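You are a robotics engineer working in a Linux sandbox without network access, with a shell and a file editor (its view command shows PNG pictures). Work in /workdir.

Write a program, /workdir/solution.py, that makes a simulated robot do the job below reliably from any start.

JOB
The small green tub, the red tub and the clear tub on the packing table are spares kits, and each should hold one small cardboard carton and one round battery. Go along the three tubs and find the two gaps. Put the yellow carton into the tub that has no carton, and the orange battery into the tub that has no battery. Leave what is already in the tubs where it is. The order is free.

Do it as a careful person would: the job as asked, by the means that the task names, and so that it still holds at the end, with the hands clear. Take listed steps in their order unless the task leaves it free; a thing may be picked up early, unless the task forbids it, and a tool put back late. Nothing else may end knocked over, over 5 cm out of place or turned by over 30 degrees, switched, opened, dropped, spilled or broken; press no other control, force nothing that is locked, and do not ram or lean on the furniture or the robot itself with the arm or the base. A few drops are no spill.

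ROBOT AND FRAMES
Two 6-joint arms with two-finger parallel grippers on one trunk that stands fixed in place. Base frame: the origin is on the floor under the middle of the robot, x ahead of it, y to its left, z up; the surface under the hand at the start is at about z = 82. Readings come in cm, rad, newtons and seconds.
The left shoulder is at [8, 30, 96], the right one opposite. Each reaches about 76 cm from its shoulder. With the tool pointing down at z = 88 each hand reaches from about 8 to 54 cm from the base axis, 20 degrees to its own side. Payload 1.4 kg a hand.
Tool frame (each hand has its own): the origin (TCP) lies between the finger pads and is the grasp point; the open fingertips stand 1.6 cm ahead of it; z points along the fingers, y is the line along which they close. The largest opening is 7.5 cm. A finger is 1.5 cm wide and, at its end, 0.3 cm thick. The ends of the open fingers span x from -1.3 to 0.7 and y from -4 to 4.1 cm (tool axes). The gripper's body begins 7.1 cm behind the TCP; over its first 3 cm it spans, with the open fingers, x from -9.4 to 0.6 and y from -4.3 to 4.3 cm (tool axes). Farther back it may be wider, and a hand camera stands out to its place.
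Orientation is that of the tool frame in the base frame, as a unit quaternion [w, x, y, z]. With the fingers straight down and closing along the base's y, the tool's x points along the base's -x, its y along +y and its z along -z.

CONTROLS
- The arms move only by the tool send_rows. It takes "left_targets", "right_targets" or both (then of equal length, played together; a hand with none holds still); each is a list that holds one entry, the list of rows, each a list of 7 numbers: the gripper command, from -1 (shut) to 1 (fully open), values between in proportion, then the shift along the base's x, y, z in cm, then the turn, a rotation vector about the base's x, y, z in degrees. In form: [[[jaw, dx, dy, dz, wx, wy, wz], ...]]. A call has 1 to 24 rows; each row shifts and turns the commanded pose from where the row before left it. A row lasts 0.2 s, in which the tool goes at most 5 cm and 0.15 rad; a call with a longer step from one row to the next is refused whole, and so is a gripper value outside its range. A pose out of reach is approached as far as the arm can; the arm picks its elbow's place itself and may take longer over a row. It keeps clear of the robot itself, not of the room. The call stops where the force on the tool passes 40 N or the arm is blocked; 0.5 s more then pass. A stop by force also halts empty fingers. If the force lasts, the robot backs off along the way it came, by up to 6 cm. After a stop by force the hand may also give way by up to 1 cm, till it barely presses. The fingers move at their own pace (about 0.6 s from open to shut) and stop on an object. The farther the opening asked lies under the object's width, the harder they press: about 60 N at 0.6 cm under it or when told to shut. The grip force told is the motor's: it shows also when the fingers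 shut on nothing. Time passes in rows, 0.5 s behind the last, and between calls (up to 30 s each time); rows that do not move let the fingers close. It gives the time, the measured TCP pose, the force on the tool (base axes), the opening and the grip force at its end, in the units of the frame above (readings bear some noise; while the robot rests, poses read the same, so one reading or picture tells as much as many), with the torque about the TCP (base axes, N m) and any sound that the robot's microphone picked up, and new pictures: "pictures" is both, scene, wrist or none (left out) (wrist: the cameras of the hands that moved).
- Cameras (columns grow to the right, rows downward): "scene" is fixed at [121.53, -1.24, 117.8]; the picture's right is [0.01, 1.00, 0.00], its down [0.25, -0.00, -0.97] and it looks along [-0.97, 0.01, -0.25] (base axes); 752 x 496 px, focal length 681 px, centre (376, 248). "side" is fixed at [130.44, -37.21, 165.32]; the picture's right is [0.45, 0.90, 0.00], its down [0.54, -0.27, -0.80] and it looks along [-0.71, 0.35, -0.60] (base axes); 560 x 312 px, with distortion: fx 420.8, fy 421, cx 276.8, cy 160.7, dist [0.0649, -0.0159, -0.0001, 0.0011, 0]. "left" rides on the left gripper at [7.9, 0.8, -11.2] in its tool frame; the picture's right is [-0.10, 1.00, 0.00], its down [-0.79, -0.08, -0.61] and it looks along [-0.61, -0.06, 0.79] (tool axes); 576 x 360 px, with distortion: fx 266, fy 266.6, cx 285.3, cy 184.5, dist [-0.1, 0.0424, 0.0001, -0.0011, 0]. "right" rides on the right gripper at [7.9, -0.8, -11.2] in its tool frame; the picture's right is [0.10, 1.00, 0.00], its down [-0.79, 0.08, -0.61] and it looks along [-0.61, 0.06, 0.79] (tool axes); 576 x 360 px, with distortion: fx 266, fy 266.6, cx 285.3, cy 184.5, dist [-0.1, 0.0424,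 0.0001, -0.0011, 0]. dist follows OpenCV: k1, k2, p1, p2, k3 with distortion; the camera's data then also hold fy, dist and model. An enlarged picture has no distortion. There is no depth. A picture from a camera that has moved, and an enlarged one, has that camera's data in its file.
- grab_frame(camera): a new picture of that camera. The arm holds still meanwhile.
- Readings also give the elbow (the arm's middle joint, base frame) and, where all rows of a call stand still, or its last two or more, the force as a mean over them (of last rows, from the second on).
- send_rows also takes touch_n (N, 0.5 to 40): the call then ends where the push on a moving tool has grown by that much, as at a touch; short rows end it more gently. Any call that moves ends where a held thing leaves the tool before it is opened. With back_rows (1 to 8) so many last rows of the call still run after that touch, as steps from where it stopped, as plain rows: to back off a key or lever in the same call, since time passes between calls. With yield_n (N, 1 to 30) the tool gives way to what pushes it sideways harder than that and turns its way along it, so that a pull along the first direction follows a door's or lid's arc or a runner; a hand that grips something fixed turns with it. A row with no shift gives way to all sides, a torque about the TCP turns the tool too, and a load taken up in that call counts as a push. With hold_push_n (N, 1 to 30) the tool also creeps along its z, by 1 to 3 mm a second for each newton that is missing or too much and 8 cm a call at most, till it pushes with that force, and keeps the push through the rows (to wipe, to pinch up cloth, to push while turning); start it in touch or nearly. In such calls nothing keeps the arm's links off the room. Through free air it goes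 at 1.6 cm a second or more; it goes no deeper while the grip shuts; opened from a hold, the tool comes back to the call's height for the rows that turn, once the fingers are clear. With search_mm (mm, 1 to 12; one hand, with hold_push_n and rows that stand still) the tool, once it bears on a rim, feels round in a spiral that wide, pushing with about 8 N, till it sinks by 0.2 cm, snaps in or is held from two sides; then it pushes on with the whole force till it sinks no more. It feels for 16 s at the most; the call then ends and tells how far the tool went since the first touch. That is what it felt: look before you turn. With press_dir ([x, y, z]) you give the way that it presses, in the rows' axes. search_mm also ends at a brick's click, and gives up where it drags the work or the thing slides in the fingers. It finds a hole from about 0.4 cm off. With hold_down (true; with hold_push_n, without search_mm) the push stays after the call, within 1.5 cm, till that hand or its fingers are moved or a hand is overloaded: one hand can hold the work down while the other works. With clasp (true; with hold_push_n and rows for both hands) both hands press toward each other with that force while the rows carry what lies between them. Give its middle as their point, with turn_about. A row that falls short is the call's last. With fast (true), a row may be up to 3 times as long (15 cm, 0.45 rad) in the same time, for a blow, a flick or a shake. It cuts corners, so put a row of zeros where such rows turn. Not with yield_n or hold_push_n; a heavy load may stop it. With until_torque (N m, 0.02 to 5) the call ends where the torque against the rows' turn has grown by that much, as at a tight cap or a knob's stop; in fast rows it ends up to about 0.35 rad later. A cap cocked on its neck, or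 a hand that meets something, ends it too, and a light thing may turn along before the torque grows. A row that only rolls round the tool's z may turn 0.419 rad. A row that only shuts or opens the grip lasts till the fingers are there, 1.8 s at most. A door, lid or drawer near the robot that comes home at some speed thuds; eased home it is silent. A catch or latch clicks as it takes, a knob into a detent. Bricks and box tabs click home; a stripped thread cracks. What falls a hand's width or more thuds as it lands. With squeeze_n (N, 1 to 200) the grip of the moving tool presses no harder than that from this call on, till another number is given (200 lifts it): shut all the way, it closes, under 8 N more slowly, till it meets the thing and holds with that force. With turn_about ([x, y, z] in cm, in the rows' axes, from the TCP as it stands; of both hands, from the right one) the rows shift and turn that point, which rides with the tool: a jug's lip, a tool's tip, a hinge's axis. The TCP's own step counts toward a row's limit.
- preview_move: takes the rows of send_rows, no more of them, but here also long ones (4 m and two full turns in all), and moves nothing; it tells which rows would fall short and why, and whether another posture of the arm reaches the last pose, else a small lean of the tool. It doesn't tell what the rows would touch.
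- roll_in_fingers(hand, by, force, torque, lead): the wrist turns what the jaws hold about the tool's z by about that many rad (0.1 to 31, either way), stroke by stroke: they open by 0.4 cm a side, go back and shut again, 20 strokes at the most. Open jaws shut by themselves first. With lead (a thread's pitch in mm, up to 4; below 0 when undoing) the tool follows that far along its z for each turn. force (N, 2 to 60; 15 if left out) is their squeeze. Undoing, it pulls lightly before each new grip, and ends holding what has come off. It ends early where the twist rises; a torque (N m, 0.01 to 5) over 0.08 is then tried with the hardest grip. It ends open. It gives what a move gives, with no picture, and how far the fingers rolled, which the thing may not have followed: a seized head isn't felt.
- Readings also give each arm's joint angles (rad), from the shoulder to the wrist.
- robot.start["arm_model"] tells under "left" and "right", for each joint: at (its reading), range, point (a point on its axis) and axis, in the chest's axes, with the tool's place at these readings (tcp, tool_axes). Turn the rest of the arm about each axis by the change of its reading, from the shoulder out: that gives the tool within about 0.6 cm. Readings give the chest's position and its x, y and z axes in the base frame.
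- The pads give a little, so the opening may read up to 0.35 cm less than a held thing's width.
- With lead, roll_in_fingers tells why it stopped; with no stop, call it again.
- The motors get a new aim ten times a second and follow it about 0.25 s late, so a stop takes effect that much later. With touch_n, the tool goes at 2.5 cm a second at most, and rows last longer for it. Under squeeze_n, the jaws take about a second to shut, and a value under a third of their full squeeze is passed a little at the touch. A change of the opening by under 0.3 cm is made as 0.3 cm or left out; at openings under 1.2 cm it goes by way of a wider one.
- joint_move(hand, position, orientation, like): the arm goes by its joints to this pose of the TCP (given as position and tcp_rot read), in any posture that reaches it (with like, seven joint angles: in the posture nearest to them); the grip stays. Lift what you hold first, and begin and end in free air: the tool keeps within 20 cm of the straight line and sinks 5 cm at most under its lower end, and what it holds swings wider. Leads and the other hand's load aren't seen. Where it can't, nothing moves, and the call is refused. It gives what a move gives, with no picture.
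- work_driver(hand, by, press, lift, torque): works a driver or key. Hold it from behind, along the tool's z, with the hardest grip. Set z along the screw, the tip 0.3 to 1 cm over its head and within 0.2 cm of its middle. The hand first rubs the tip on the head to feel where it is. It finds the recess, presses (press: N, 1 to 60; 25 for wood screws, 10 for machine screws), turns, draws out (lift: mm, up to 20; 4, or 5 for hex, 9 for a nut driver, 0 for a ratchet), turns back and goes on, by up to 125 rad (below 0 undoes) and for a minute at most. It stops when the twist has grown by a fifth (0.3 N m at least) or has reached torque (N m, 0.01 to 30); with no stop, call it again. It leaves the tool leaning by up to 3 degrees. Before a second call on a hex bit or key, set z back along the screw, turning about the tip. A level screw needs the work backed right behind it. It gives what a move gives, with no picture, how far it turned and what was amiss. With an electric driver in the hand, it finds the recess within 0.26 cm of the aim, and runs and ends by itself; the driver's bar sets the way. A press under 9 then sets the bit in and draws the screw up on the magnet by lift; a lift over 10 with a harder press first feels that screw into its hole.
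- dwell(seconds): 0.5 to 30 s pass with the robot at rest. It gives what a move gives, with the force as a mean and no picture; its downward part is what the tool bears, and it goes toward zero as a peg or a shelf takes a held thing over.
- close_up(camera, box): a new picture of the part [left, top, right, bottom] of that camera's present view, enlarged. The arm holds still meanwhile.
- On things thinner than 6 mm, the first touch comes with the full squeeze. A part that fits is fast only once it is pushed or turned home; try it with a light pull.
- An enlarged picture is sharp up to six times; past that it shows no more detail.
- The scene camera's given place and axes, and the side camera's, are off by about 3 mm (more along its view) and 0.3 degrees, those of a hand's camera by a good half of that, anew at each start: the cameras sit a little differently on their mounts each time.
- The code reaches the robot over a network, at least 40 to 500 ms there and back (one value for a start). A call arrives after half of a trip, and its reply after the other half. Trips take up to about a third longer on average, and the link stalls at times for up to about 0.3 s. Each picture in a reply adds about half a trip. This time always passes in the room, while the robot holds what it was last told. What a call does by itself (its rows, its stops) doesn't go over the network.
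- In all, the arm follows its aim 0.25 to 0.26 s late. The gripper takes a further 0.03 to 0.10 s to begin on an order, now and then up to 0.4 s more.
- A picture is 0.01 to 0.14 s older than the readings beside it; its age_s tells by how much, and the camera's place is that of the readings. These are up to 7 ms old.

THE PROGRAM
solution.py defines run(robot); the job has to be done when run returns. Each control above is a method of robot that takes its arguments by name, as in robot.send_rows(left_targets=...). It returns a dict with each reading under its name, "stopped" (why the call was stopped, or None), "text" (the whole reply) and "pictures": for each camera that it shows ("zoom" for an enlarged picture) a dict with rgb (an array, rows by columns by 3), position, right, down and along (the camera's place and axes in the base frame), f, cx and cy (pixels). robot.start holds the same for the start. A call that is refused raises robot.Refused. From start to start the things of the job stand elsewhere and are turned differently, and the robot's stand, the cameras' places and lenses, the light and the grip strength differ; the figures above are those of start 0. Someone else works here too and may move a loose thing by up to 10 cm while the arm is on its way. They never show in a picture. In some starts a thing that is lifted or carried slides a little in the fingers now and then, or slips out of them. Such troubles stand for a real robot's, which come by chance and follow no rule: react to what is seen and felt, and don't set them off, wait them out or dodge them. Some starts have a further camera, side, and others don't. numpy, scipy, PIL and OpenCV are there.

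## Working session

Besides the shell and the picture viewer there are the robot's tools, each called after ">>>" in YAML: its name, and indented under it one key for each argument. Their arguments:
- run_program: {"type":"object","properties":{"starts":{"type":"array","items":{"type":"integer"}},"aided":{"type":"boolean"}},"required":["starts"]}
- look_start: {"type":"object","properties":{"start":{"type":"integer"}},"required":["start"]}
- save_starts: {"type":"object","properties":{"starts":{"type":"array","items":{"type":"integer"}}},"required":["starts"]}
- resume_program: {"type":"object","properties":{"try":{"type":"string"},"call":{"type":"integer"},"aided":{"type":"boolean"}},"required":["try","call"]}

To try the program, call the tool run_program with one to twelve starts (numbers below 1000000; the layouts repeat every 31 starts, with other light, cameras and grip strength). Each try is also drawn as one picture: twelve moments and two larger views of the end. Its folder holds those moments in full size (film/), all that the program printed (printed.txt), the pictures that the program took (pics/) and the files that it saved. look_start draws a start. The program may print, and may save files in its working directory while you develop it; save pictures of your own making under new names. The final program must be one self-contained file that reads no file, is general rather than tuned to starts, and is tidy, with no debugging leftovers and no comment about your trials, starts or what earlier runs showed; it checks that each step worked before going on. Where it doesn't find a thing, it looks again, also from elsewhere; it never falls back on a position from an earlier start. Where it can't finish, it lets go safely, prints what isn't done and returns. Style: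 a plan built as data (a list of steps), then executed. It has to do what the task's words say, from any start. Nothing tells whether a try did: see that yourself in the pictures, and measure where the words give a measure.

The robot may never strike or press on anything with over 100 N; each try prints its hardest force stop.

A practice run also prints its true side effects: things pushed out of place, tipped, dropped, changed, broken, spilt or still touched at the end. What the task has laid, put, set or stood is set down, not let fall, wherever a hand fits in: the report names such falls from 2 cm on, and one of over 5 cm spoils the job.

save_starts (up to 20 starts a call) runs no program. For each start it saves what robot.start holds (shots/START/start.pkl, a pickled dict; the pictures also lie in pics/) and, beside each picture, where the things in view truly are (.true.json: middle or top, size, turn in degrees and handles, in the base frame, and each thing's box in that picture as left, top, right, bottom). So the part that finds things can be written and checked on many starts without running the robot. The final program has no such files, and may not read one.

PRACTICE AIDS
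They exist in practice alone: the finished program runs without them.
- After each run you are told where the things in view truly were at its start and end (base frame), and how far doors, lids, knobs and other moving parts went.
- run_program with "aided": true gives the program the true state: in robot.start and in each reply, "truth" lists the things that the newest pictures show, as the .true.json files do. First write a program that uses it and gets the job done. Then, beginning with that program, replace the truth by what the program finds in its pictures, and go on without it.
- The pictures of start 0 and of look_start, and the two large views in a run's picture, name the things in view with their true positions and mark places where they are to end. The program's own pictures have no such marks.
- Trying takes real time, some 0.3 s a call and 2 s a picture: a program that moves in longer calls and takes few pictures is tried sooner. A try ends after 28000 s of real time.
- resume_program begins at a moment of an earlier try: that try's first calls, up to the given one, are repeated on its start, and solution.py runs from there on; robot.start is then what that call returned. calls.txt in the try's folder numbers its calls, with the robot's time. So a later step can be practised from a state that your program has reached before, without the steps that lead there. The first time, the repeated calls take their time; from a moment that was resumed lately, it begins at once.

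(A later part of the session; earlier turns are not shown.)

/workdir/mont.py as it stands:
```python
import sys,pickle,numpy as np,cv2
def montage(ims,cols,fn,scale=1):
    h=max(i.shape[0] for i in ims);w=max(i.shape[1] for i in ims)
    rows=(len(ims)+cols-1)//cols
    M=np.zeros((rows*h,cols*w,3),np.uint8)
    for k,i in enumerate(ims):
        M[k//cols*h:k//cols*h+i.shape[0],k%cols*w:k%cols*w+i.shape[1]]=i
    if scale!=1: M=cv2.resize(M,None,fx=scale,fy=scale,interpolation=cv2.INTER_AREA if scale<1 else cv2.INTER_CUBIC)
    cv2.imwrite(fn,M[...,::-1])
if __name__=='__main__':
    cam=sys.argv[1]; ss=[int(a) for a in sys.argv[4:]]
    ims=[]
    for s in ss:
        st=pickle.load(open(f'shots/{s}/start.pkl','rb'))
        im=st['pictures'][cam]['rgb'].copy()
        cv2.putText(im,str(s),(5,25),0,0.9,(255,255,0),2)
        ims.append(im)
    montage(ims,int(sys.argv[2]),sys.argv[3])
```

View /workdir/v/a.png

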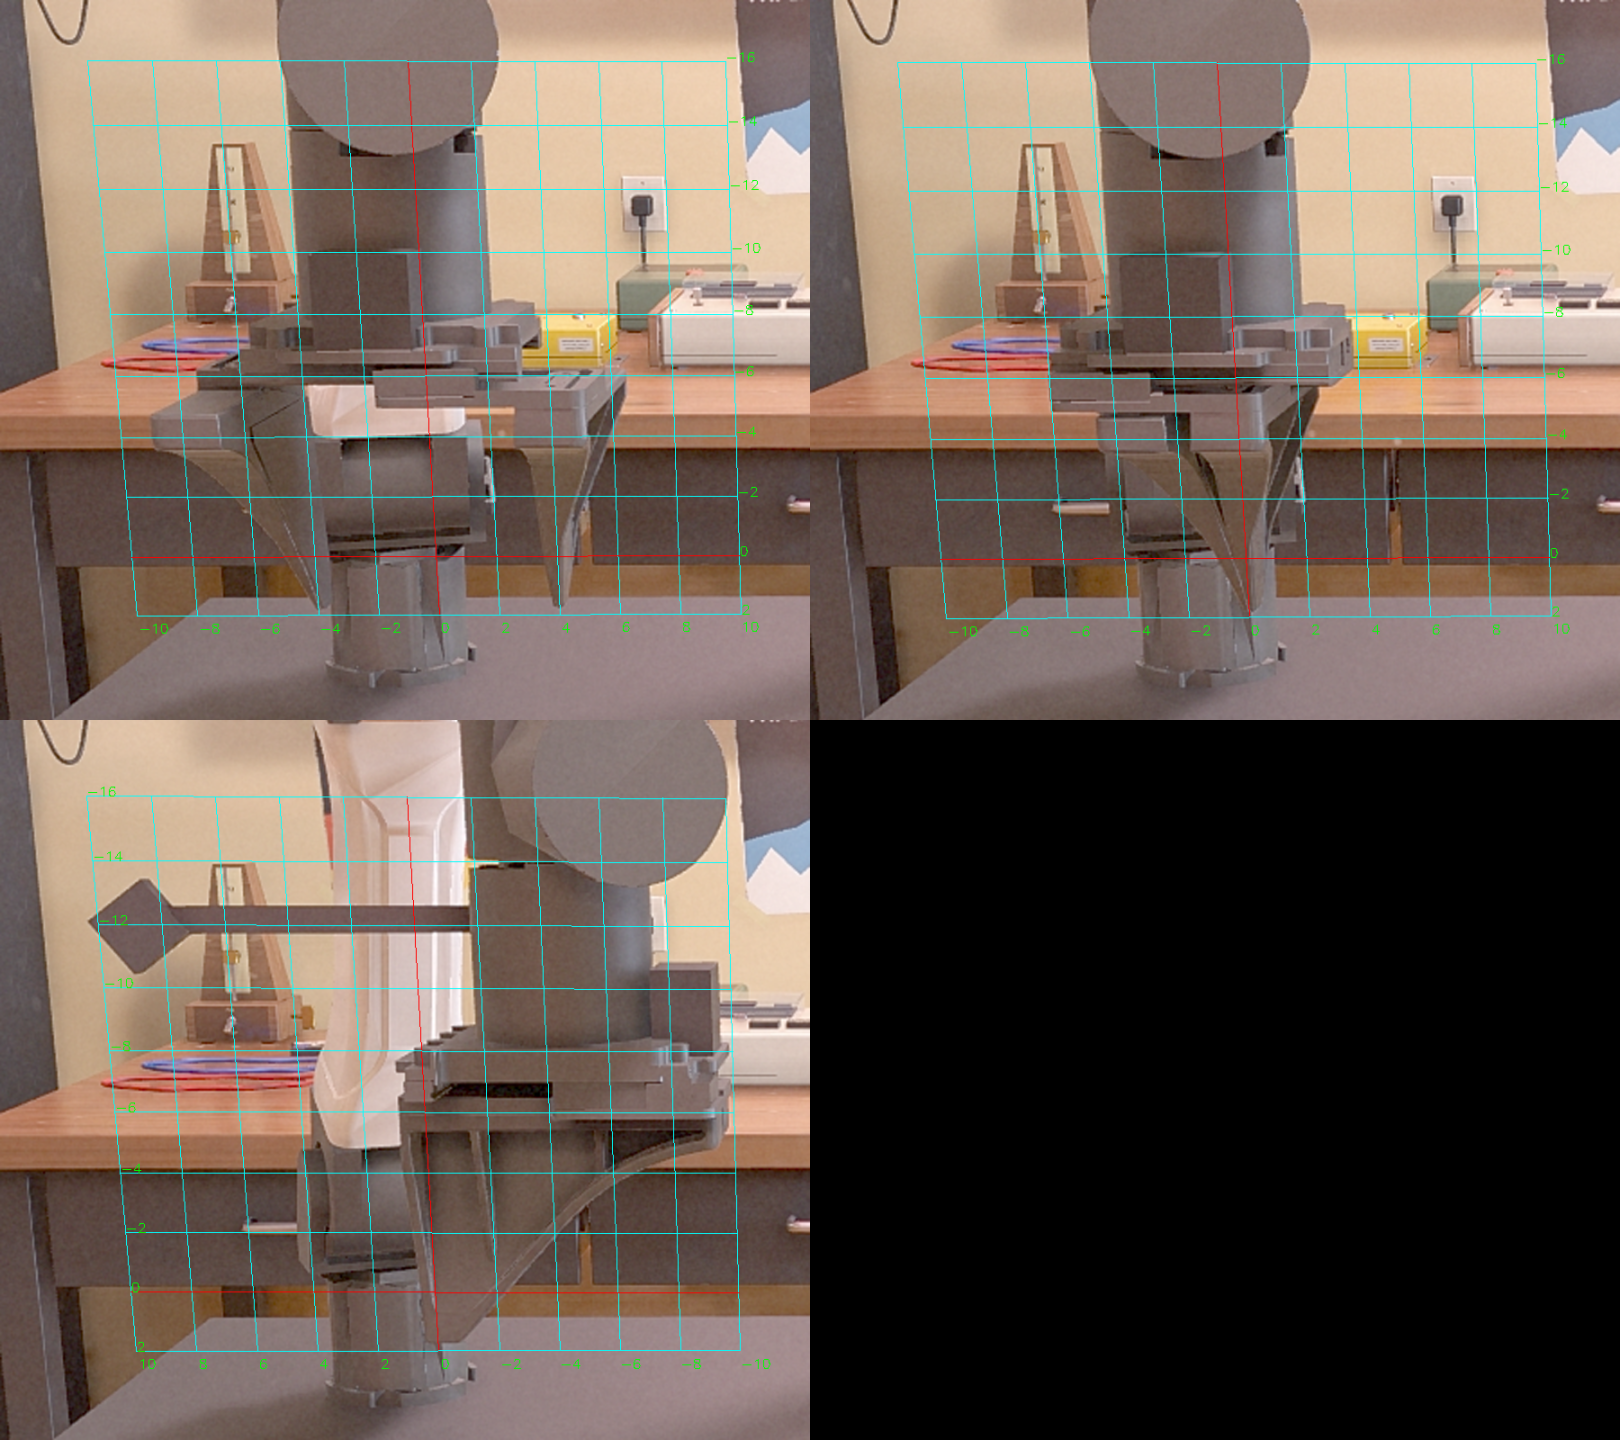

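```bash
cd /workdir; cat > camerr.py <<'E'
import json,pickle,numpy as np,cv2,itertools
from scipy.spatial.transform import Rotation as Ro
from scipy.optimize import least_squares
np.set_printoptions(precision=2,suppress=True,linewidth=200)
for s in range(0,20):
  st=pickle.load(open(f'shots/{s}/start.pkl','rb'))
  for h in ('left','right'):
    p=st['pictures'][h]; T=json.load(open(f'shots/{s}/pics/000_{h}.true.json'))['things']
    tcp=np.array(st[h+'_position'])
    obs=[]
    for t in T:
        if 'box' in t and 'size' in t and any(w in t['name'] for w in ['carton','tub','mailer','scale','cell']):
            c=np.array(list(itertools.product([-.5,.5],repeat=3)))*t['size']
            X=c@Ro.from_euler('z',t['yaw'],degrees=True).as_matrix().T+t['centre']
            obs.append((X,np.array(t['box'])))
    Rc=np.array([p['right'],p['down'],p['along']])
    def res(v):
        D=Ro.from_rotvec(v[:3]).as_matrix(); pos=tcp+D@(p['position']-tcp)+v[3:]; R=Rc@D.T
        out=[]
        for X,b in obs:
            uv=cv2.projectPoints((X-pos)@R.T,np.zeros(3),np.zeros(3),np.array([[p['f'],0,p['cx']],[0,p.get('fy',p['f']),p['cy']],[0,0,1]]),p.get('dist',np.zeros(5)))[0][:,0]
            m=np.r_[uv.min(0),uv.max(0)]
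            ok=(b>1)&(b<np.array([574,358,574,358]))
            out+=list((m-b)[ok])
        return np.r_[out,v[3:]/1.0]
    if len(obs)<3: continue
    r=least_squares(res,np.zeros(6),loss='soft_l1')
    print(s,h,len(r.fun)-3,np.degrees(r.x[:3]),r.x[3:],'med',np.median(abs(r.fun)).round(2),p['rgb'].shape,p['f'])
E
python3 camerr.py
```

```text
0 left 18 [ 7.35 -8.36  1.49] [-1.68 -1.04 -1.23] med 2.99 (360, 576, 3) 266.0
0 right 18 [-1.12 -2.52  0.46] [-1.11 -0.2   0.67] med 1.58 (360, 576, 3) 266.0
1 left 24 [ 7.53 -6.9   1.13] [ 0.11 -0.79 -0.84] med 8.68 (360, 576, 3) 266.0
1 right 17 [ 0.21 -1.56 -3.66] [-0.29 -0.73  0.33] med 1.52 (360, 576, 3) 266.0
2 left 32 [-2.16 -1.46 -0.8 ] [0. 0. 0.] med 2.18 (360, 576, 3) 266.0
2 right 20 [-1.78  2.01 -0.71] [-1.1   0.88  0.58] med 1.21 (360, 576, 3) 266.0
3 left 28 [ 1.7  -3.25  0.64] [-1.76 -0.44 -0.59] med 1.94 (360, 576, 3) 266.0
3 right 21 [-0.62  5.48 -1.04] [-2.65 -4.3   5.46] med 3.47 (360, 576, 3) 266.0
4 left 24 [ 3.04 -4.36  1.62] [-0.54  0.15  1.17] med 2.05 (360, 576, 3) 266.0
4 right 23 [-2.59 -0.77 -2.34] [-0.79  0.54 -0.14] med 3.48 (360, 576, 3) 266.0
5 left 26 [ 0.54 -2.03  4.08] [-0.89 -0.32  0.19] med 0.93 (360, 576, 3) 266.0
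5 right 24 [-2.8  -2.07  0.18] [-0.86  0.56  0.34] med 1.7 (360, 576, 3) 266.0
6 left 21 [ 8.38 -7.76  1.52] [-5.31  0.87  0.57] med 2.86 (360, 576, 3) 266.0
6 right 23 [-3.25  0.89  0.94] [-1.16  1.65  0.75] med 2.19 (360, 576, 3) 266.0
7 left 22 [ 8.   -3.23  4.29] [-2.9  -2.61  0.79] med 2.9 (360, 576, 3) 266.0
7 right 17 [-3.01  1.56 -1.95] [-0.7   0.35 -0.24] med 1.22 (360, 576, 3) 266.0
8 left 22 [-1.26 -3.98  2.1 ] [0. 0. 0.] med 1.51 (360, 576, 3) 266.0
8 right 24 [0.93 4.75 0.27] [-1.08 -1.04  1.25] med 1.25 (360, 576, 3) 266.0
9 left 18 [-0.65 -1.84  2.23] [0. 0. 0.] med 1.08 (360, 576, 3) 266.0
9 right 21 [ 0.87 -3.66 -2.02] [-1.41 -1.02  1.01] med 2.48 (360, 576, 3) 266.0
10 left 29 [-1.18 -2.33  2.07] [0. 0. 0.] med 1.09 (360, 576, 3) 266.0
10 right 22 [-3.93  0.5   3.72] [-2.08 -0.02  2.05] med 2.41 (360, 576, 3) 266.0
11 left 25 [ 6.11 -4.96  3.83] [-2.47 -1.27 -0.74] med 2.41 (360, 576, 3) 266.0
11 right 23 [-1.5  -3.93  1.07] [-0.98  0.12  0.18] med 3.81 (360, 576, 3) 266.0
12 left 23 [ 2.33 -2.09  5.6 ] [-1.43 -1.05  0.68] med 0.73 (360, 576, 3) 266.0
12 right 20 [-0.92  4.99 -0.46] [-0.69 -0.12  0.76] med 1.91 (360, 576, 3) 266.0
13 left 17 [3.51 6.34 7.03] [-1.3  -0.7   2.22] med 1.3 (360, 576, 3) 266.0
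13 right 25 [ 0.88  1.41 -1.08] [-2.14 -3.94  3.97] med 3.96 (360, 576, 3) 266.0
14 left 19 [-2.18 -2.35  2.36] [-0.03 -0.01  0.03] med 3.67 (360, 576, 3) 266.0
14 right 20 [-3.44 -6.35 -0.58] [-1.41  0.93  0.02] med 1.79 (360, 576, 3) 266.0
15 left 16 [ 6.25 -5.14 -1.47] [-0.84 -0.5   1.91] med 2.28 (360, 576, 3) 266.0
15 right 18 [ 0.42  0.93 -2.65] [-1.21 -1.31  1.02] med 1.31 (360, 576, 3) 266.0
16 left 19 [2.07 1.46 0.19] [-2.39 -0.77  1.15] med 2.4 (360, 576, 3) 266.0
16 right 29 [ 0.96 -2.18 -2.73] [-0.3   0.4   0.02] med 1.3 (360, 576, 3) 266.0
17 left 26 [  4.05 -13.58   4.39] [-2.81 -1.34 -3.33] med 3.59 (360, 576, 3) 266.0
17 right 27 [ 0.63 -1.13  1.74] [-0.71  0.27  0.09] med 1.85 (360, 576, 3) 266.0
18 left 28 [-0.98  1.37  1.93] [-0.88 -0.34 -0.01] med 1.68 (360, 576, 3) 266.0
18 right 14 [0.69 1.93 0.59] [-0.61 -0.43  0.11] med 0.9 (360, 576, 3) 266.0
19 left 15 [  5.36 -11.2    2.13] [-3.56 -1.17 -3.25] med 3.31 (360, 576, 3) 266.0
19 right 25 [ 0.76 -0.46 -0.81] [-0.85 -0.68  0.69] med 1.56 (360, 576, 3) 266.0
```

```bash
cd /workdir; cat > crops.py <<'E'
import json,pickle,numpy as np,cv2,sys
from mont import montage
ims=[]
for s in range(40):
  st=pickle.load(open(f'shots/{s}/start.pkl','rb'))
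  for h in ('left','scene'):
    p=st['pictures'][h]; T=json.load(open(f'shots/{s}/pics/000_{h}.true.json'))['things']
    for t in T:
        if 'box' in t and t['name']=='rechargeable cell' and t['centre'][2]<82.9:
            b=t['box'];cx,cy=(b[0]+b[2])//2,(b[1]+b[3])//2
            im=cv2.copyMakeBorder(p['rgb'],60,60,60,60,0)[max(0,cy+15):cy+105,max(0,cx+15):cx+105]
            if im.shape[:2]!=(90,90): continue
            im=cv2.resize(im,(150,150),interpolation=cv2.INTER_CUBIC); cv2.putText(im,f'{s}{h[0]}',(2,14),0,.5,(255,255,255),1)
            ims.append(im)
montage(ims[:60],10,'v/a.png')
E
python3 crops.py
```

```text
(no output)
```

View /workdir/v/a.png

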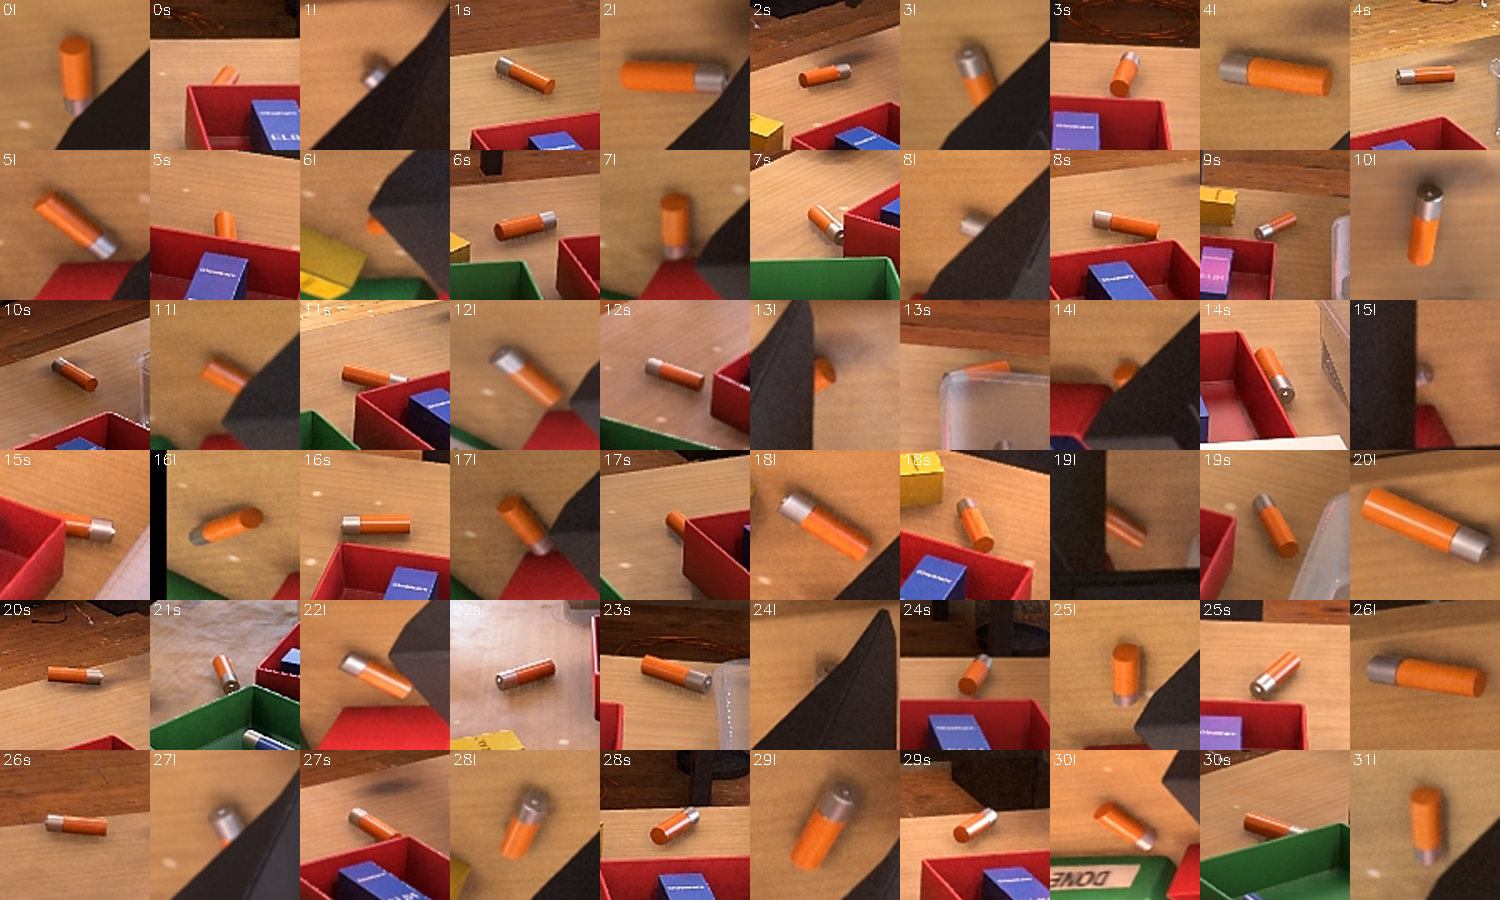

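```bash
mkdir -p /workdir/src; cd /workdir/src; cat > p1_geom.py <<'E'
"""Complete three spares kits: the yellow carton and the orange battery each go into the tub that lacks one.

All lengths are in cm, angles in rad, poses are 4 x 4 matrices in the base frame.
"""
import itertools
from dataclasses import dataclass, field

import cv2
import numpy as np
from scipy.optimize import least_squares
from scipy.spatial.transform import Rotation

TABLE = 82.0
TUB_FLOOR = 0.4
TUB_WALL = 0.35
FULL_OPENING = 7.5
SIZES = {
    "carton": (7.5, 2.8, 2.8),
    "battery": (5.0, 1.4, 1.4),
    "green tub": (13.0, 10.0, 3.5),
    "red tub": (14.0, 11.0, 4.0),
    "clear tub": (16.2, 9.0, 6.1),
}
DOWN = np.diag([-1.0, 1.0, -1.0, 1.0])


class Trouble(Exception):
    """A step did not work; the message says what was seen or felt."""


# ---------------------------------------------------------------- poses

def turn(axis, angle):
    """Rotation(s) about axis 0, 1 or 2."""
    angle = np.asarray(angle, float)
    pose = np.broadcast_to(np.eye(4), angle.shape + (4, 4)).copy()
    i, j = (axis + 1) % 3, (axis + 2) % 3
    pose[..., i, i] = pose[..., j, j] = np.cos(angle)
    pose[..., j, i], pose[..., i, j] = np.sin(angle), -np.sin(angle)
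    return pose


def shift(x, y, z):
    """Translation(s)."""
    offset = np.stack(np.broadcast_arrays(x, y, z), -1)
    pose = np.broadcast_to(np.eye(4), offset.shape[:-1] + (4, 4)).copy()
    pose[..., :3, 3] = offset
    return pose


def carry(pose, points):
    """Points given in the frame of the pose(s), seen from outside."""
    return points @ np.swapaxes(pose[..., :3, :3], -1, -2) + pose[..., None, :3, 3]


def nudge(pose, change):
    """Shift by change[:3] and turn about the pose's own origin by change[3:], both in base axes."""
    moved = pose.copy()
    moved[..., :3, :3] = cv2.Rodrigues(np.array(change[3:], float))[0] @ pose[..., :3, :3]
    moved[..., :3, 3] += change[:3]
    return moved


def difference(goal, pose):
    """The change that nudges pose to goal."""
    rotation = Rotation.from_matrix(goal[:3, :3] @ pose[:3, :3].T)
    return np.r_[goal[:3, 3] - pose[:3, 3], rotation.as_rotvec()]


def heading(pose):
    return np.arctan2(pose[1, 0], pose[0, 0])


def norm(vectors):
    return np.linalg.norm(vectors, axis=-1)


def dot(a, b):
    return np.sum(a * b, -1)


def beyond(value):
    return np.maximum(value, 0.0)


def grid(*axes):
    return np.array(list(itertools.product(*axes)), float)


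# ---------------------------------------------------------------- things and their shapes

@dataclass(eq=False)
class Thing:
    """A carton, battery or tub. Its pose is at its middle, with x along its length."""
    kind: str
    colour: str
    pose: np.ndarray

    @property
    def size(self):
        return np.array(SIZES[self.kind])

    @property
    def is_tub(self):
        return self.kind.endswith("tub")

    @property
    def place(self):
        return self.pose[:3, 3]

    @property
    def name(self):
        return self.kind if self.is_tub else f"{self.colour} {self.kind}"

    def skin(self, rings=2):
        """Points on its surface, in its own frame; with two rings, the corners of its convex hull."""
        length, width, height = self.size
        if self.kind == "battery":
            around = np.arange(12) * np.pi / 6
            section = np.c_[np.cos(around), np.sin(around)] * width / 2
        else:
            section = grid([-width / 2, width / 2], [-height / 2, height / 2])
        return np.array([(x, *yz) for x in np.linspace(-length / 2, length / 2, rings) for yz in section])

    def outside(self, points):
        """Signed distance of points from its footprint."""
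        flat = points[..., :2] - self.place[:2].astype(points.dtype)
        c, s = float(np.cos(heading(self.pose))), float(np.sin(heading(self.pose)))
        along = np.abs(flat[..., 0] * c + flat[..., 1] * s) - float(self.size[0]) / 2
        across = np.abs(flat[..., 1] * c - flat[..., 0] * s) - float(self.size[1]) / 2
        return corner_distance(along, across)

    def distance(self, points):
        """Signed distance of points from it (from a tub's walls), taken as solid below its top."""
        sideways = self.outside(points)
        if self.is_tub:
            sideways = np.abs(sideways + TUB_WALL / 2) - TUB_WALL / 2
        return corner_distance(sideways, points[..., 2] - float(carry(self.pose, self.skin())[:, 2].max()))

    def holds(self, item):
        return self.outside(item.place) < -0.3 and item.place[2] < TABLE + self.size[2] + 1.0


def corner_distance(a, b):
    return np.hypot(beyond(a), beyond(b)) + np.minimum(np.maximum(a, b), 0)


def lying(kind, x, y, yaw, floor=TABLE):
    """Pose of a thing that lies flat."""
    return shift(x, y, floor + SIZES[kind][2] / 2) @ turn(2, yaw)


# A finger is a wedge: at these depths along the tool's z it reaches back to this x and is this thick.
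FINGER_Z, FINGER_BACK, FINGER_THICK = np.array([
    (-5.5, -9.4, 2.5), (-4.0, -6.2, 1.8), (-2.5, -4.3, 1.3), (0.0, -2.0, 0.65), (1.6, -0.9, 0.3)]).T
FINGER_FRONT = 0.45
FINGERTIP = np.array([-0.25, 0.0, 1.6])


def finger_points(opening, depths, across):
    """Points on the edges of both fingers, in the tool frame: one array for each finger."""
    points = []
    for z in depths:
        back, thick = np.interp(z, FINGER_Z, FINGER_BACK), np.interp(z, FINGER_Z, FINGER_THICK)
        points += [(x, opening / 2 + y, z) for x in np.linspace(back, FINGER_FRONT, across) for y in (0, thick)]
    return np.array(points), np.array(points) * (1, -1, 1)


def hand_points(opening):
    """Points on the fingers, the gripper's body and the camera on its stalk, in the tool frame."""
    tips = finger_points(opening, (1.6, 1.0, 0.4, -0.2, -0.9), 2)
    roots = finger_points(opening, (-1.6, -2.4, -3.2, -4.2, -5.4), 3)
    edges = [grid(np.linspace(-9.5, 0.8, 9), (-4.4, 4.4), (-5.7, -8.0)),
             grid((-9.5, 0.8), np.linspace(-3.3, 3.3, 7), (-5.7,))]
    camera = [grid((8.8,), (-1.9, 0, 1.9), (-10.3,)), grid((10.4,), (-1.9, 0, 1.9), (-12.1,)),
              grid((2.5, 5.0, 7.0), (0,), (-11.4,))]
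    return np.concatenate([*tips, *roots, *edges, *camera])


def clearance(points, things):
    """For each set of points, its least distance from any of the things."""
    points = points.astype(np.float32)
    least = np.full(points.shape[:-2], 5.0, np.float32)
    low, high = points.reshape(-1, 3).min(0), points.reshape(-1, 3).max(0)
    for thing in things:
        if norm(beyond(np.maximum(low - thing.place, thing.place - high))) < norm(thing.size) / 2 + 1.5:
            least = np.minimum(least, thing.distance(points).min(-1))
    return least


# ---------------------------------------------------------------- arm geometry

class Chain:
    """Closed-form kinematics of one arm.

    A posture is: azimuth, elevations of upper arm, forearm and wrist link, wrist yaw, tool roll.
    """

    def __init__(self, model, chest):
        base, shoulder, _, elbow, wrist, yaw, roll = np.array(model["point"]) + chest
        axes = np.array(model["tool_axes"])
        hub = roll + dot(yaw - roll, axes[2]) * axes[2]
        self.root = np.r_[base[:2], shoulder[2]]
        self.offset = norm(shoulder - self.root)
        self.links = norm(np.array([elbow - shoulder, wrist - elbow, hub - wrist]))
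        self.hub = axes @ (hub - model["tcp"] - chest)
        fore, link = np.diff([elbow, wrist, hub], axis=0)
        bend = np.arctan2(fore[2], fore[0]) - np.arctan2(link[2], link[0])
        self.pitch_range = np.array(model["range"][4]) + bend - model["at"][4]
        self.roll_limit = model["range"][6][1]

    def posture(self, pose):
        """The posture(s) for tool pose(s), and by how many cm the arm falls short of full stretch."""
        upper, fore, link = self.links
        hub = carry(pose, self.hub[None])[..., 0, :] - self.root
        azimuth = np.arctan2(hub[..., 1], hub[..., 0])
        local = (turn(2, -azimuth) @ pose)[..., :3, :3]
        wrist = np.arctan2(local[..., 2, 2], local[..., 0, 2])
        yaw = np.arcsin(np.clip(local[..., 1, 2], -1, 1))
        unrolled = np.stack([np.sin(wrist), 0 * wrist, -np.cos(wrist)], -1)
        roll = np.arctan2(-dot(unrolled, local[..., 1]), dot(unrolled, local[..., 0]))
        out = norm(hub[..., :2]) - self.offset - link * np.cos(wrist)
        up = hub[..., 2] - link * np.sin(wrist)
        span, slope = np.hypot(out, up), np.arctan2(up, out)
        first = np.arccos(np.clip((span ** 2 + upper ** 2 - fore ** 2) / (2 * span * upper), -1, 1))
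        second = np.arccos(np.clip((span ** 2 + fore ** 2 - upper ** 2) / (2 * span * fore), -1, 1))
        return np.stack([azimuth, slope + first, slope - second, wrist, yaw, roll], -1), upper + fore - span

    def pose(self, posture):
        """The tool pose(s) of posture(s)."""
        azimuth, _, _, wrist, yaw, roll = np.moveaxis(posture, -1, 0)
        out, up = np.cos(posture[..., 1:4]) @ self.links, np.sin(posture[..., 1:4]) @ self.links
        return (shift(*self.root) @ turn(2, azimuth) @ shift(self.offset + out, 0, up)
                @ turn(1, -wrist - np.pi / 2) @ DOWN @ turn(0, -yaw) @ turn(2, roll) @ shift(*-self.hub))

    def slack(self, pose):
        """Room left to the nearest joint limit or to full stretch; 1 is a cm of stretch or 0.1 rad."""
        posture, stretch = self.posture(pose)
        pitch = posture[..., 2] - posture[..., 3]
        angles = [pitch - self.pitch_range[0], self.pitch_range[1] - pitch, 1.4 - np.abs(posture[..., 4]),
                  self.roll_limit - np.abs(posture[..., 5])]
        return np.minimum(stretch, 10 * np.min(angles, 0))


E
cat > p2_plan.py <<'E'
# ---------------------------------------------------------------- choosing a grasp and a place to set down

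CLUTTER = TABLE + 6.0
HOVER = 4.5
RELEASE_GAP = 0.8
TIP_HEIGHT = {"carton": 0.9, "battery": 0.05}


def minimise(cost, low, high, first=None, count=500, rounds=7):
    """Cross-entropy search within bounds; `first` is a guess to stay near where it is good enough."""
    random = np.random.default_rng(0)
    low, high = np.array(low, float), np.array(high, float)
    pool = random.uniform(low, high, (4 * count, len(low)))
    if first is not None:
        pool = first + (high - low) * random.normal(0, 0.04, (count, len(low)))
        pool[0] = first
    for _ in range(rounds):
        pool = np.clip(pool, low, high)
        costs = cost(pool)
        elite = pool[np.argsort(costs)[:count // 16]]
        parents, a, b = (elite[random.integers(len(elite), size=count)] for _ in range(3))
        jitter = (high - low) * random.normal(0, 0.01, parents.shape)
        pool = np.r_[elite, parents + random.uniform(0, 0.9, (count, 1)) * (a - b) + jitter]
    return elite[0], float(costs.min())


def hand_cost(arm, tool, opening, things, wanted):
    """Penalty for tool poses near a joint limit, near the things, or low over ground that is not known."""
    slack = np.minimum(arm.slack(tool), arm.slack(shift(0, 0, HOVER) @ tool) + 0.3)
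    cost = 3 * beyond(1.5 - slack) ** 2 + 60 * beyond(0.7 - slack)
    fit = slack > -1.0
    if fit.any():
        shape = hand_points(opening)
        points = carry(tool[fit], shape)
        room = clearance(points, things)
        lowest = points[:, norm(shape) > 6.0, 2].min(-1)
        cost[fit] += (6 * beyond(wanted - room) ** 2 + 30 * beyond(0.25 - room)
                      + 0.4 * beyond(CLUTTER - lowest) ** 2 + 30 * beyond(TABLE + 3.0 - lowest))
    return cost + 100 * ~fit


@dataclass
class Grasp:
    """Ways to pinch an item across its width: offset along it, lean along it, lean across it, opening."""
    item: Thing
    flip: int

    @property
    def bounds(self):
        reach, width = self.item.size[0] / 2 - 1.2, self.item.size[1]
        return [-reach, -0.35, -0.4, width + 1.0], [reach, 0.75, 0.4, width + 2.2]

    def poses(self, values):
        """The tool at the pinch, and the item in the tool frame once the pads have aligned it."""
        along, lean, side, _ = np.moveaxis(values, -1, 0)
        _, width, height = self.item.size
        slope = np.arcsin(np.clip(self.item.pose[2, 0], -1, 1))
        frame = shift(*self.item.place) @ turn(2, heading(self.item.pose)) @ turn(1, -slope)
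        corner = 0.7 * np.abs(np.sin(lean)) + (width / 2 + 0.3) * np.abs(np.sin(side))
        rise = (TIP_HEIGHT[self.item.kind] + corner - height / 2) / np.cos(side)
        held = shift(along + 0 * rise, 0, rise) @ turn(1, -lean) @ DOWN @ shift(*-FINGERTIP)
        return frame @ turn(2, np.pi * self.flip) @ turn(0, side) @ held, np.linalg.inv(held)

    def cost(self, values, arm, things):
        along, lean, side, opening = values.T
        tool, _ = self.poses(values)
        wide = opening > np.mean(self.bounds, 0)[3]
        cost = np.zeros(len(values))
        for part, bound in zip((~wide, wide), self.bounds):
            if part.any():
                cost[part] = hand_cost(arm, tool[part], bound[3], things, 0.8)
        side_weight = 25 if self.item.kind == "battery" else 12
        return cost + 0.6 * ~wide + side_weight * side ** 2 + 1.0 * lean ** 2 + 0.15 * along ** 2


@dataclass
class Berth:
    """Ways to let an item go in a tub: x, y and yaw in the tub's frame, pitch, roll, gap to the floor."""
    item: Thing
    tub: Thing

    @property
    def bounds(self):
        x, y = self.tub.size[:2] / 2 - self.item.size[1] / 2 - TUB_WALL
        pitch, roll = (0.8, 0.8) if self.item.kind == "battery" else (0.35, 0.55)
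        return [-x, -y, -3.6, -pitch, -roll, 0.2], [x, y, 3.6, pitch, roll, 3.0]

    def poses(self, values):
        """The item as it is let go, and as it then comes to lie."""
        x, y, yaw, pitch, roll, gap = np.moveaxis(values, -1, 0)
        length, _, height = self.item.size
        tilt = turn(1, pitch) @ turn(0, roll)
        depth = -carry(tilt, self.item.skin())[..., 2].min(-1)
        frame = self.tub.pose @ shift(x, y, TUB_FLOOR - self.tub.size[2] / 2) @ turn(2, yaw)
        topple = -np.sign(pitch) * length / 2 * (1 - np.cos(pitch)) - height / 2 * np.sin(pitch)
        return frame @ shift(0, 0, depth + gap) @ tilt, frame @ shift(topple, 0, height / 2)

    def cost(self, values, held, arm, things):
        _, _, _, pitch, roll, gap = values.T
        release, rest = self.poses(values)
        skin = self.item.skin(6)
        room = np.minimum(clearance(carry(release, skin), things), clearance(carry(rest, skin), things))
        room = np.minimum(room, -self.tub.outside(carry(rest, skin)).max(-1) - TUB_WALL)
        fall = release[:, 2, 3] - rest[:, 2, 3]
        tool = release @ np.linalg.inv(held)
        return (hand_cost(arm, tool, self.item.size[1] + RELEASE_GAP, things, 0.9)
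                + 5 * beyond(1.2 - room) ** 2 + 30 * beyond(0.3 - room)
                + 0.8 * fall ** 2 + 8 * beyond(fall - 1.4) + 1.0 * gap + 0.5 * (pitch ** 2 + roll ** 2))


def plan_transfer(arms, item, tub, things):
    """The arm, grasp and berth that together leave the most room; returns them with their values and cost."""
    options, berth = [], Berth(item, tub)
    for arm, flip in itertools.product(arms, (0, 1)):
        grasp = Grasp(item, flip)

        def cost(values):
            held = grasp.poses(values[:, :4])[1]
            return grasp.cost(values[:, :4], arm, things) + berth.cost(values[:, 4:], held, arm, things)

        low, high = np.c_[grasp.bounds, berth.bounds]
        values, total = minimise(cost, low, high, rounds=22)
        options.append((total, arm, grasp, values[:4], values[4:]))
    return min(options, key=lambda option: option[0])


E
cd /workdir; cat > build.sh <<'E'
#!/bin/bash
cd /workdir; cat src/p*.py > core.py
E
chmod +x build.sh; ./build.sh
cat > devlib.py <<'E'
import json,glob,pickle,numpy as np
import core as C
def truth_list(s):
    th={}
    for f in glob.glob(f'/workdir/shots/{s%31}/pics/*.true.json'):
        for t in json.load(open(f))['things']: th[(t['name'],tuple(t['centre']))]=t
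    return list(th.values())
def to_things(T,complete=True):
    out={}
    def mk(kind,col,t,dy):
        x,y,z=t['centre']; return C.Thing(kind,col,C.shift(x,y,z)@C.turn(2,np.radians(t['yaw']+dy)))
    for t in T:
        n=t['name']
        if n=='finished badge tub': out['green']=mk('green tub','green',t,0); out['green'].pose[2,3]=83.75
        if n=='weak valve tub': out['red']=mk('red tub','red',t,90)
        if n=='food box': out['clear']=mk('clear tub','clear',t,0)
    for t in T:
        n=t['name']
        if n in('valve carton','rechargeable cell'):
            k='carton' if 'carton' in n else 'battery'
            th=mk(k,'blue',t,90); ins=[u for u in('green','red','clear') if u in out and out[u].holds(th)]
            if not ins or (k,ins[0]) in (('carton','green'),('battery','red')): th.colour='yellow' if k=='carton' else 'orange'; out[k]=th
            else:
                if k=='battery' and ins[0]=='clear': th.colour='green'
                out[ins[0]+'_'+k]=th
    if complete and 'green_battery' not in out and 'green' in out:
        P=out['green'].pose@C.shift(3,0,0)@C.turn(2,np.pi/2); P[2,3]=83.1
        out['green_battery']=C.Thing('battery','blue',P)
    return out
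def start(s): return pickle.load(open(f'/workdir/shots/{s}/start.pkl','rb'))
E
cat > tplan.py <<'E'
import sys,time,numpy as np,core as C
from devlib import *
np.set_printoptions(precision=2,suppress=True,linewidth=200)
st=start(0)
arms=[C.Chain(st['arm_model'][h],np.array(st['chest position'])) for h in('left','right')]
for a,h in zip(arms,('left','right')):
    from scipy.spatial.transform import Rotation as Ro
    q=st[h+'_tcp_rot'];P=np.eye(4);P[:3,:3]=Ro.from_quat([*q[1:],q[0]]).as_matrix();P[:3,3]=st[h+'_position']
    a.name=h
    P=C.nudge(P,[3,4,2,.2,-.3,.8]); po,sl=a.posture(P); print(po,sl,a.hub,a.links,a.pitch_range,C.difference(a.pose(po),P))
for s in map(int,sys.argv[1:]):
    W=to_things(truth_list(s))
    for k,tub in(('carton','green'),('battery','red')):
        t=time.time(); oth=[v for n,v in W.items() if n!=k and n!='carton']+([W['carton']] if 0 else [])
        c,arm,g,gv,bv=C.plan_transfer(arms,W[k],W[tub],oth)
        tool,held=g.poses(gv); b=C.Berth(W[k],W[tub]); rel,rest=b.poses(bv); T2=rel@np.linalg.inv(held)
        pts=C.carry(T2,C.hand_points(W[k].size[1]+.8))
        print(s,k[:4],arm.name[0],'c%.1f'%c,'g',gv,'sl%.1f'%arm.slack(tool),'| b',bv,'tilt%.0f'%np.degrees(np.arccos(-T2[2,2])),'roll%.0f'%np.degrees(arm.posture(T2)[0][5]),'sl%.1f'%arm.slack(T2),'hand%.2f'%C.clearance(pts,oth),'obj%.2f'%C.clearance(C.carry(rest,W[k].skin(6)),oth),'fall%.1f'%(rel[2,3]-rest[2,3]),'low%.1f'%pts[C.norm(C.hand_points(2))>6,2].min(),'t%.1f'%(time.time()-t))
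E
python3 tplan.py 0 1 6 14 22 30
```

```text
[ 0.05  1.23 -0.25 -1.36  0.29 -0.72] 13.493264479071598 [ -4.4   -0.   -16.63] [26.4  25.22  7.41] [-1.3   1.78] [-0.  0. -0.  0.  0.  0.]
[ 0.06  1.25 -0.25 -1.35  0.27 -0.72] 13.750638879511754 [ -4.4    0.   -16.62] [26.4  25.22  7.4 ] [-1.3   1.78] [-0.  0.  0. -0.  0.  0.]
0 cart r c1.1 g [-0.02  0.58 -0.01  4.44] sl10.9 | b [-1.94  0.   -1.57 -0.    0.1   0.21] tilt34 roll25 sl2.5 hand1.26 obj0.89 fall0.4 low88.8 t3.1
0 batt l c3.2 g [ 1.28  0.26 -0.13  2.42] sl7.5 | b [-2.77 -2.82  2.96 -0.33  0.19  0.23] tilt36 roll-2 sl2.4 hand0.65 obj0.94 fall1.0 low88.5 t4.2
1 cart l c1.5 g [-1.13  0.54 -0.02  4.49] sl3.0 | b [-1.56  0.01  1.57 -0.    0.29  0.21] tilt35 roll49 sl2.5 hand1.17 obj0.89 fall0.6 low88.4 t3.1
1 batt l c4.4 g [ 1.3   0.29 -0.07  3.4 ] sl8.6 | b [-2.57  2.92 -3.08 -0.46 -0.33  0.34] tilt46 roll-17 sl2.0 hand0.65 obj0.94 fall1.4 low86.4 t4.1
6 cart r c6.4 g [-1.45  0.62  0.18  4.57] sl4.1 | b [-1.69  0.21 -1.5  -0.17  0.37  0.31] tilt49 roll29 sl1.9 hand0.63 obj0.73 fall1.3 low86.1 t3.5
6 batt l c13.1 g [-0.74  0.61  0.08  3.09] sl6.6 | b [ 3.21 -3.23  3.13 -0.06  0.07  1.47] tilt39 roll-8 sl2.3 hand0.16 obj0.98 fall1.6 low88.1 t4.4
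14 cart r c0.9 g [ 0.18  0.36 -0.    4.5 ] sl9.2 | b [-1.62  0.   -1.56  0.    0.01  0.21] tilt20 roll19 sl3.6 hand1.74 obj0.89 fall0.2 low90.0 t2.8
14 batt l c10.5 g [-0.86  0.55  0.03  2.81] sl10.6 | b [-4.59 -1.04  1.65  0.09  0.5   0.77] tilt37 roll70 sl2.5 hand0.66 obj1.16 fall1.0 low87.3 t3.8
22 cart r c5.3 g [1.43 0.61 0.05 4.45] sl8.9 | b [ 3.02 -0.14  1.58 -0.2   0.06  0.61] tilt47 roll29 sl2.3 hand0.75 obj0.66 fall1.4 low87.0 t2.4
22 batt l c12.9 g [ 1.29  0.3  -0.34  2.48] sl3.1 | b [ 3.28 -3.19  3.23 -0.59  0.01  0.23] tilt51 roll-19 sl2.0 hand0.24 obj0.94 fall1.5 low85.5 t4.0
30 cart r c4.0 g [-0.78  0.66  0.12  4.49] sl11.6 | b [-0.84 -0.03  1.58 -0.04  0.52  0.46] tilt48 roll39 sl1.9 hand0.72 obj0.87 fall1.1 low86.9 t2.5
30 batt l c13.2 g [ 1.29  0.55 -0.22  3.45] sl2.0 | b [ 2.63 -3.14  3.27 -0.28 -0.02  1.06] tilt48 roll-19 sl2.0 hand0.26 obj0.76 fall1.7 low86.4 t3.8
```

```bash
cd /workdir; python3 - <<'E'
import re
p='src/p1_geom.py'; s=open(p).read()
s=s.replace('''            section = grid([-width / 2, width / 2], [-height / 2, height / 2])
''','''            section = grid(np.linspace(-width / 2, width / 2, max(2, rings // 2)), [-height / 2, height / 2])
''')
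open(p,'w').write(s)
E
./build.sh
cat > solution.py <<'E'
import sys; sys.path.insert(0,'/workdir')
import numpy as np, pickle, os, time
import core as C, devlib as D
from scipy.spatial.transform import Rotation as Ro
np.set_printoptions(precision=2,suppress=True,linewidth=200)
def rd(r,h):
    q=r[h+'_tcp_rot'];P=np.eye(4);P[:3,:3]=Ro.from_quat([*q[1:],q[0]]).as_matrix();P[:3,3]=r[h+'_position'];return P
def run(robot):
    st=robot.start; h='left'
    ch=C.Chain(st['arm_model'][h],np.array(st['chest position']))
    S={'cmd':rd(st,h),'r':st}; log=[]
    def send(poses,jaw=0,**k):
        rows=[]
        for P in poses:
            d=C.difference(P,S['cmd']); S['cmd']=P; rows.append([jaw,*d[:3],*np.degrees(d[3:])])
        for i in range(0,len(rows),24):
            r=robot.send_rows(**{h+'_targets':[rows[i:i+24]]},**k)
        S['r']=r; e=C.difference(rd(r,h),S['cmd'])
        print(r['stopped'],'t',r['clock'],'cmd',S['cmd'][:3,3],'err',e[:3],np.degrees(e[3:]),'stretch %.2f %.2f'%(ch.posture(S['cmd'])[1],ch.posture(rd(r,h))[1]),'F',r[h+'_ft_force'],[l for l in r['text'].split('\n') if not l.startswith(('left_','right_','chest','clock'))])
        return r
    def goj(P,n=16): 
        a,b=ch.posture(S['cmd'])[0],ch.posture(P)[0]
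        return send(ch.pose(np.linspace(a,b,n+1)[1:]))
    def lin(d,n,**k): return send([C.nudge(S['cmd'],np.array(d+[0,0,0])*i/n) for i in range(1,n+1)],**k)
    def tool(x,y,z,az,tilt,roll): return C.shift(x,y,z)@C.turn(2,np.radians(az))@C.turn(1,-np.radians(tilt))@C.DOWN@C.turn(2,np.radians(roll))
    lin([0,0,8],4)
    goj(tool(55,12,96,-20,35,0))
    goj(tool(64,10,96,-20,48,10))
    for d in ([1,0,0],[1,0,0],[.5,0,0],[.5,0,0],[.5,0,0],[.5,0,0],[1,0,0],[-3,0,0],[0,0,-2],[0,0,-2],[0,0,.3],[0,0,.3],[0,0,.3],[0,0,.3],[0,0,-.3],[0,0,-.3],[0,0,-.3],[0,.3,0],[0,.3,0],[0,.3,0],[0,-.3,0],[0,-.3,0],[0,-.3,0],[0,0,0],[-.3,0,0],[-.3,0,0],[-.3,0,0],[.3,0,0],[.3,0,0]):
        print(d,end=' ');lin(d,2)
    print('touch')
    goj(tool(46,26,88,0,0,0),20)
    lin([0,0,-3],4)
    for i in range(8): lin([0,0,-.4],2)
    lin([0,0,4],4)
    lin([0,0,-4],10,touch_n=4)
    lin([0,0,0],2)
    lin([0,0,3],4)
E
```

```text
(no output)
```

>>> run_program:
  starts: [6]

```text
start 6: the program ran to its end; ended at 58 s after 46 calls; force stops 0; side effects: none; picture: runs/004_start6/film.png
truly, at the start (base frame, cm): valve carton middle [58.8, 1.1, 83.4], turned 118.0 degrees; finished badge tub middle [69.9, -0.3, 83.7], turned 85.0 degrees; rechargeable cell middle [56.1, 10.2, 82.7], turned 14.0 degrees; weak valve tub middle [71.0, 15.0, 84.0], turned 90.0 degrees; postal scale tare button middle [58.7, -34.5, 85.6], slid to -0.0 (shut 0.0, open 0.2); postal scale on button middle [58.7, -19.5, 85.6], slid to -0.0 (shut 0.0, open 0.2); rechargeable cell middle [64.6, 30.0, 83.1], turned 90.0 degrees; postal scale middle [68.0, -27.0, 83.7], turned -90.0 degrees; food box middle [69.0, 30.0, 85.0], turned -180.0 degrees; packed mailer middle [61.0, -52.0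, 83.5], turned -86.0 degrees; scale pan middle [71.5, -27.0, 86.6], slid to -0.0 (shut -0.2, open 0.8); valve carton middle [71.5, 30.0, 83.8], turned 90.0 degrees; valve carton middle [68.5, 15.0, 83.8], turned 90.0 degrees; stationery drawer middle [67.2, -48.7, 69.8], slid to 0.0 (shut 0.0, open 33.6); mailer drawer middle [67.2, 10.0, 69.8], slid to 0.0 (shut 0.0, open 33.6); rechargeable cell middle [70.2, 2.7, 83.1], turned 85.0 degrees
truly, at the end (base frame, cm): valve carton middle [58.8, 1.1, 83.4], turned 118.0 degrees; finished badge tub middle [69.9, -0.3, 83.7], turned 85.0 degrees; rechargeable cell middle [56.1, 10.2, 82.7], turned 14.0 degrees; weak valve tub middle [71.0, 15.0, 84.0], turned 90.0 degrees; postal scale tare button middle [58.7, -34.5, 85.6], slid to -0.0 (shut 0.0, open 0.2); rechargeable cell middle [64.6, 30.0, 83.1], turned 90.0 degrees; postal scale on button middle [58.7, -19.5, 85.6], slid to -0.0 (shut 0.0, open 0.2); food box middle [69.0, 30.0, 85.0], turned -180.0 degrees; valve carton middle [68.5, 15.0, 83.8], turned 90.0 degrees; valve carton middle [71.5, 30.0, 83.8], turned 90.0 degrees; postal scale middle [68.0, -27.0, 83.7], turned -90.0 degrees; packed mailer middle [61.0, -52.0, 83.5], turned -86.0 degrees; scale pan middle [71.5, -27.0, 86.6], slid to -0.0 (shut -0.2, open 0.8); mailer drawer middle [67.2, 10.0, 69.8], slid to 0.0 (shut 0.0, open 33.6); rechargeable cell middle [70.2, 2.7, 83.1], turned 85.0 degrees; stationery drawer middle [67.2, -48.7, 69.8], slid to 0.0 (shut 0.0, open 33.6)
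truly, parts that move: postal scale tare button slides from 0 (shut) to 2 (open) mm: -0 at the start, -0 to -0 on the way, -0 at the end; postal scale on button slides from 0 (shut) to 2 (open) mm: -0 at the start, -0 to -0 on the way, -0 at the end; scale pan slides from -2 (shut) to 8 (open) mm: -0 at the start, -0 to -0 on the way, -0 at the end; stationery drawer slides from 0 (shut) to 336 (open) mm: 0 at the start, 0 to 0 on the way, 0 at the end; mailer drawer slides from 0 (shut) to 336 (open) mm: 0 at the start, 0 to 0 on the way, 0 at the end; sealer arm turns from 14 (shut) to 0 (open) degrees: 14 at the start, 14 to 14 on the way, 14 at the end
92]"]
None t 45.8 cmd [46.  26.  84.6] err [-0.95 -0.09  0.47] [-0.   -0.8  -0.46] stretch 7.21 8.27 F [-0.2, -0.6, 1.1] ["left joints allow a turn about the tool's z of: [2.094, -1.92]"]
None t 46.8 cmd [46.  26.  84.2] err [-1.01 -0.06  0.5 ] [ 0.11 -0.8  -0.46] stretch 7.32 8.43 F [0.0, 1.1, 1.3] ["left joints allow a turn about the tool's z of: [2.094, -1.92]"]
None t 47.8 cmd [46.  26.  83.8] err [-0.99 -0.07  0.54] [-0.   -0.8  -0.46] stretch 7.43 8.52 F [-0.4, -0.2, 1.0] ["left joints allow a turn about the tool's z of: [2.094, -1.92]"]
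None t 48.9 cmd [46.  26.  83.4] err [-0.99 -0.03  0.45] [ 0.11 -0.69 -0.34] stretch 7.54 8.62 F [-2.6, -0.3, 3.1] ["left joints allow a turn about the tool's z of: [2.094, -1.92]"]
None t 49.9 cmd [46. 26. 83.] err [-0.99 -0.06  0.51] [ 0.11 -0.69 -0.34] stretch 7.64 8.71 F [-1.3, 0.2, 1.5] ["left joints allow a turn about the tool's z of: [2.094, -1.92]"]
None t 50.9 cmd [46.  26.  82.6] err [-0.95 -0.06  0.48] [ 0.11 -0.8  -0.34] stretch 7.74 8.83 F [0.5, -0.6, 2.2] ["left joints allow a turn about the tool's z of: [2.094, -1.92]"]
None t 51.9 cmd [46.  26.  82.2] err [-0.99  0.    0.53] [ 0.11 -0.8  -0.34] stretch 7.83 8.96 F [0.1, -0.4, 1.1] ["left joints allow a turn about the tool's z of: [2.094, -1.92]"]
None t 52.9 cmd [46.  26.  81.8] err [-0.99 -0.07  0.48] [ 0.11 -0.69 -0.34] stretch 7.92 9.02 F [-0.6, -0.5, 2.1] ["left joints allow a turn about the tool's z of: [2.094, -1.92]"]
None t 54.3 cmd [46.  26.  85.8] err [-1.58 -0.02 -0.81] [ 0.23  1.03 -0.34] stretch 6.85 8.20 F [0.3, -0.7, -2.2] ["left joints allow a turn about the tool's z of: [2.094, -1.92]"]
stopped in row 2 (left hand): the force on the tool changed by as much as was asked; the commanded pose now lies on the row's line, as far along as the tool got t 55.4 cmd [46.  26.  81.8] err [-1.54 -0.03  3.11] [ 0.23  1.03 -0.46] stretch 7.92 8.19 F [-0.7, 0.6, 0.0] ["left joints allow a turn about the tool's z of: [2.094, -1.92]", "stopped in row 2 (left hand): the force on the tool changed by as much as was asked; the commanded pose now lies on the row's line, as far along as the tool got"]
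None t 56.4 cmd [46.  26.  81.8] err [-1.54 -0.03  3.11] [ 0.23  1.03 -0.34] stretch 7.92 8.19 F [0.4, -0.2, -0.1] ["left joints allow a turn about the tool's z of: [2.094, -1.92]"]
None t 57.8 cmd [46.  26.  84.8] err [-1.82 -0.04  2.45] [ 0.34  1.95 -0.46] stretch 7.15 7.36 F [0.0, 0.4, -2.2] ["left joints allow a turn about the tool's z of: [2.094, -1.92]"]
```

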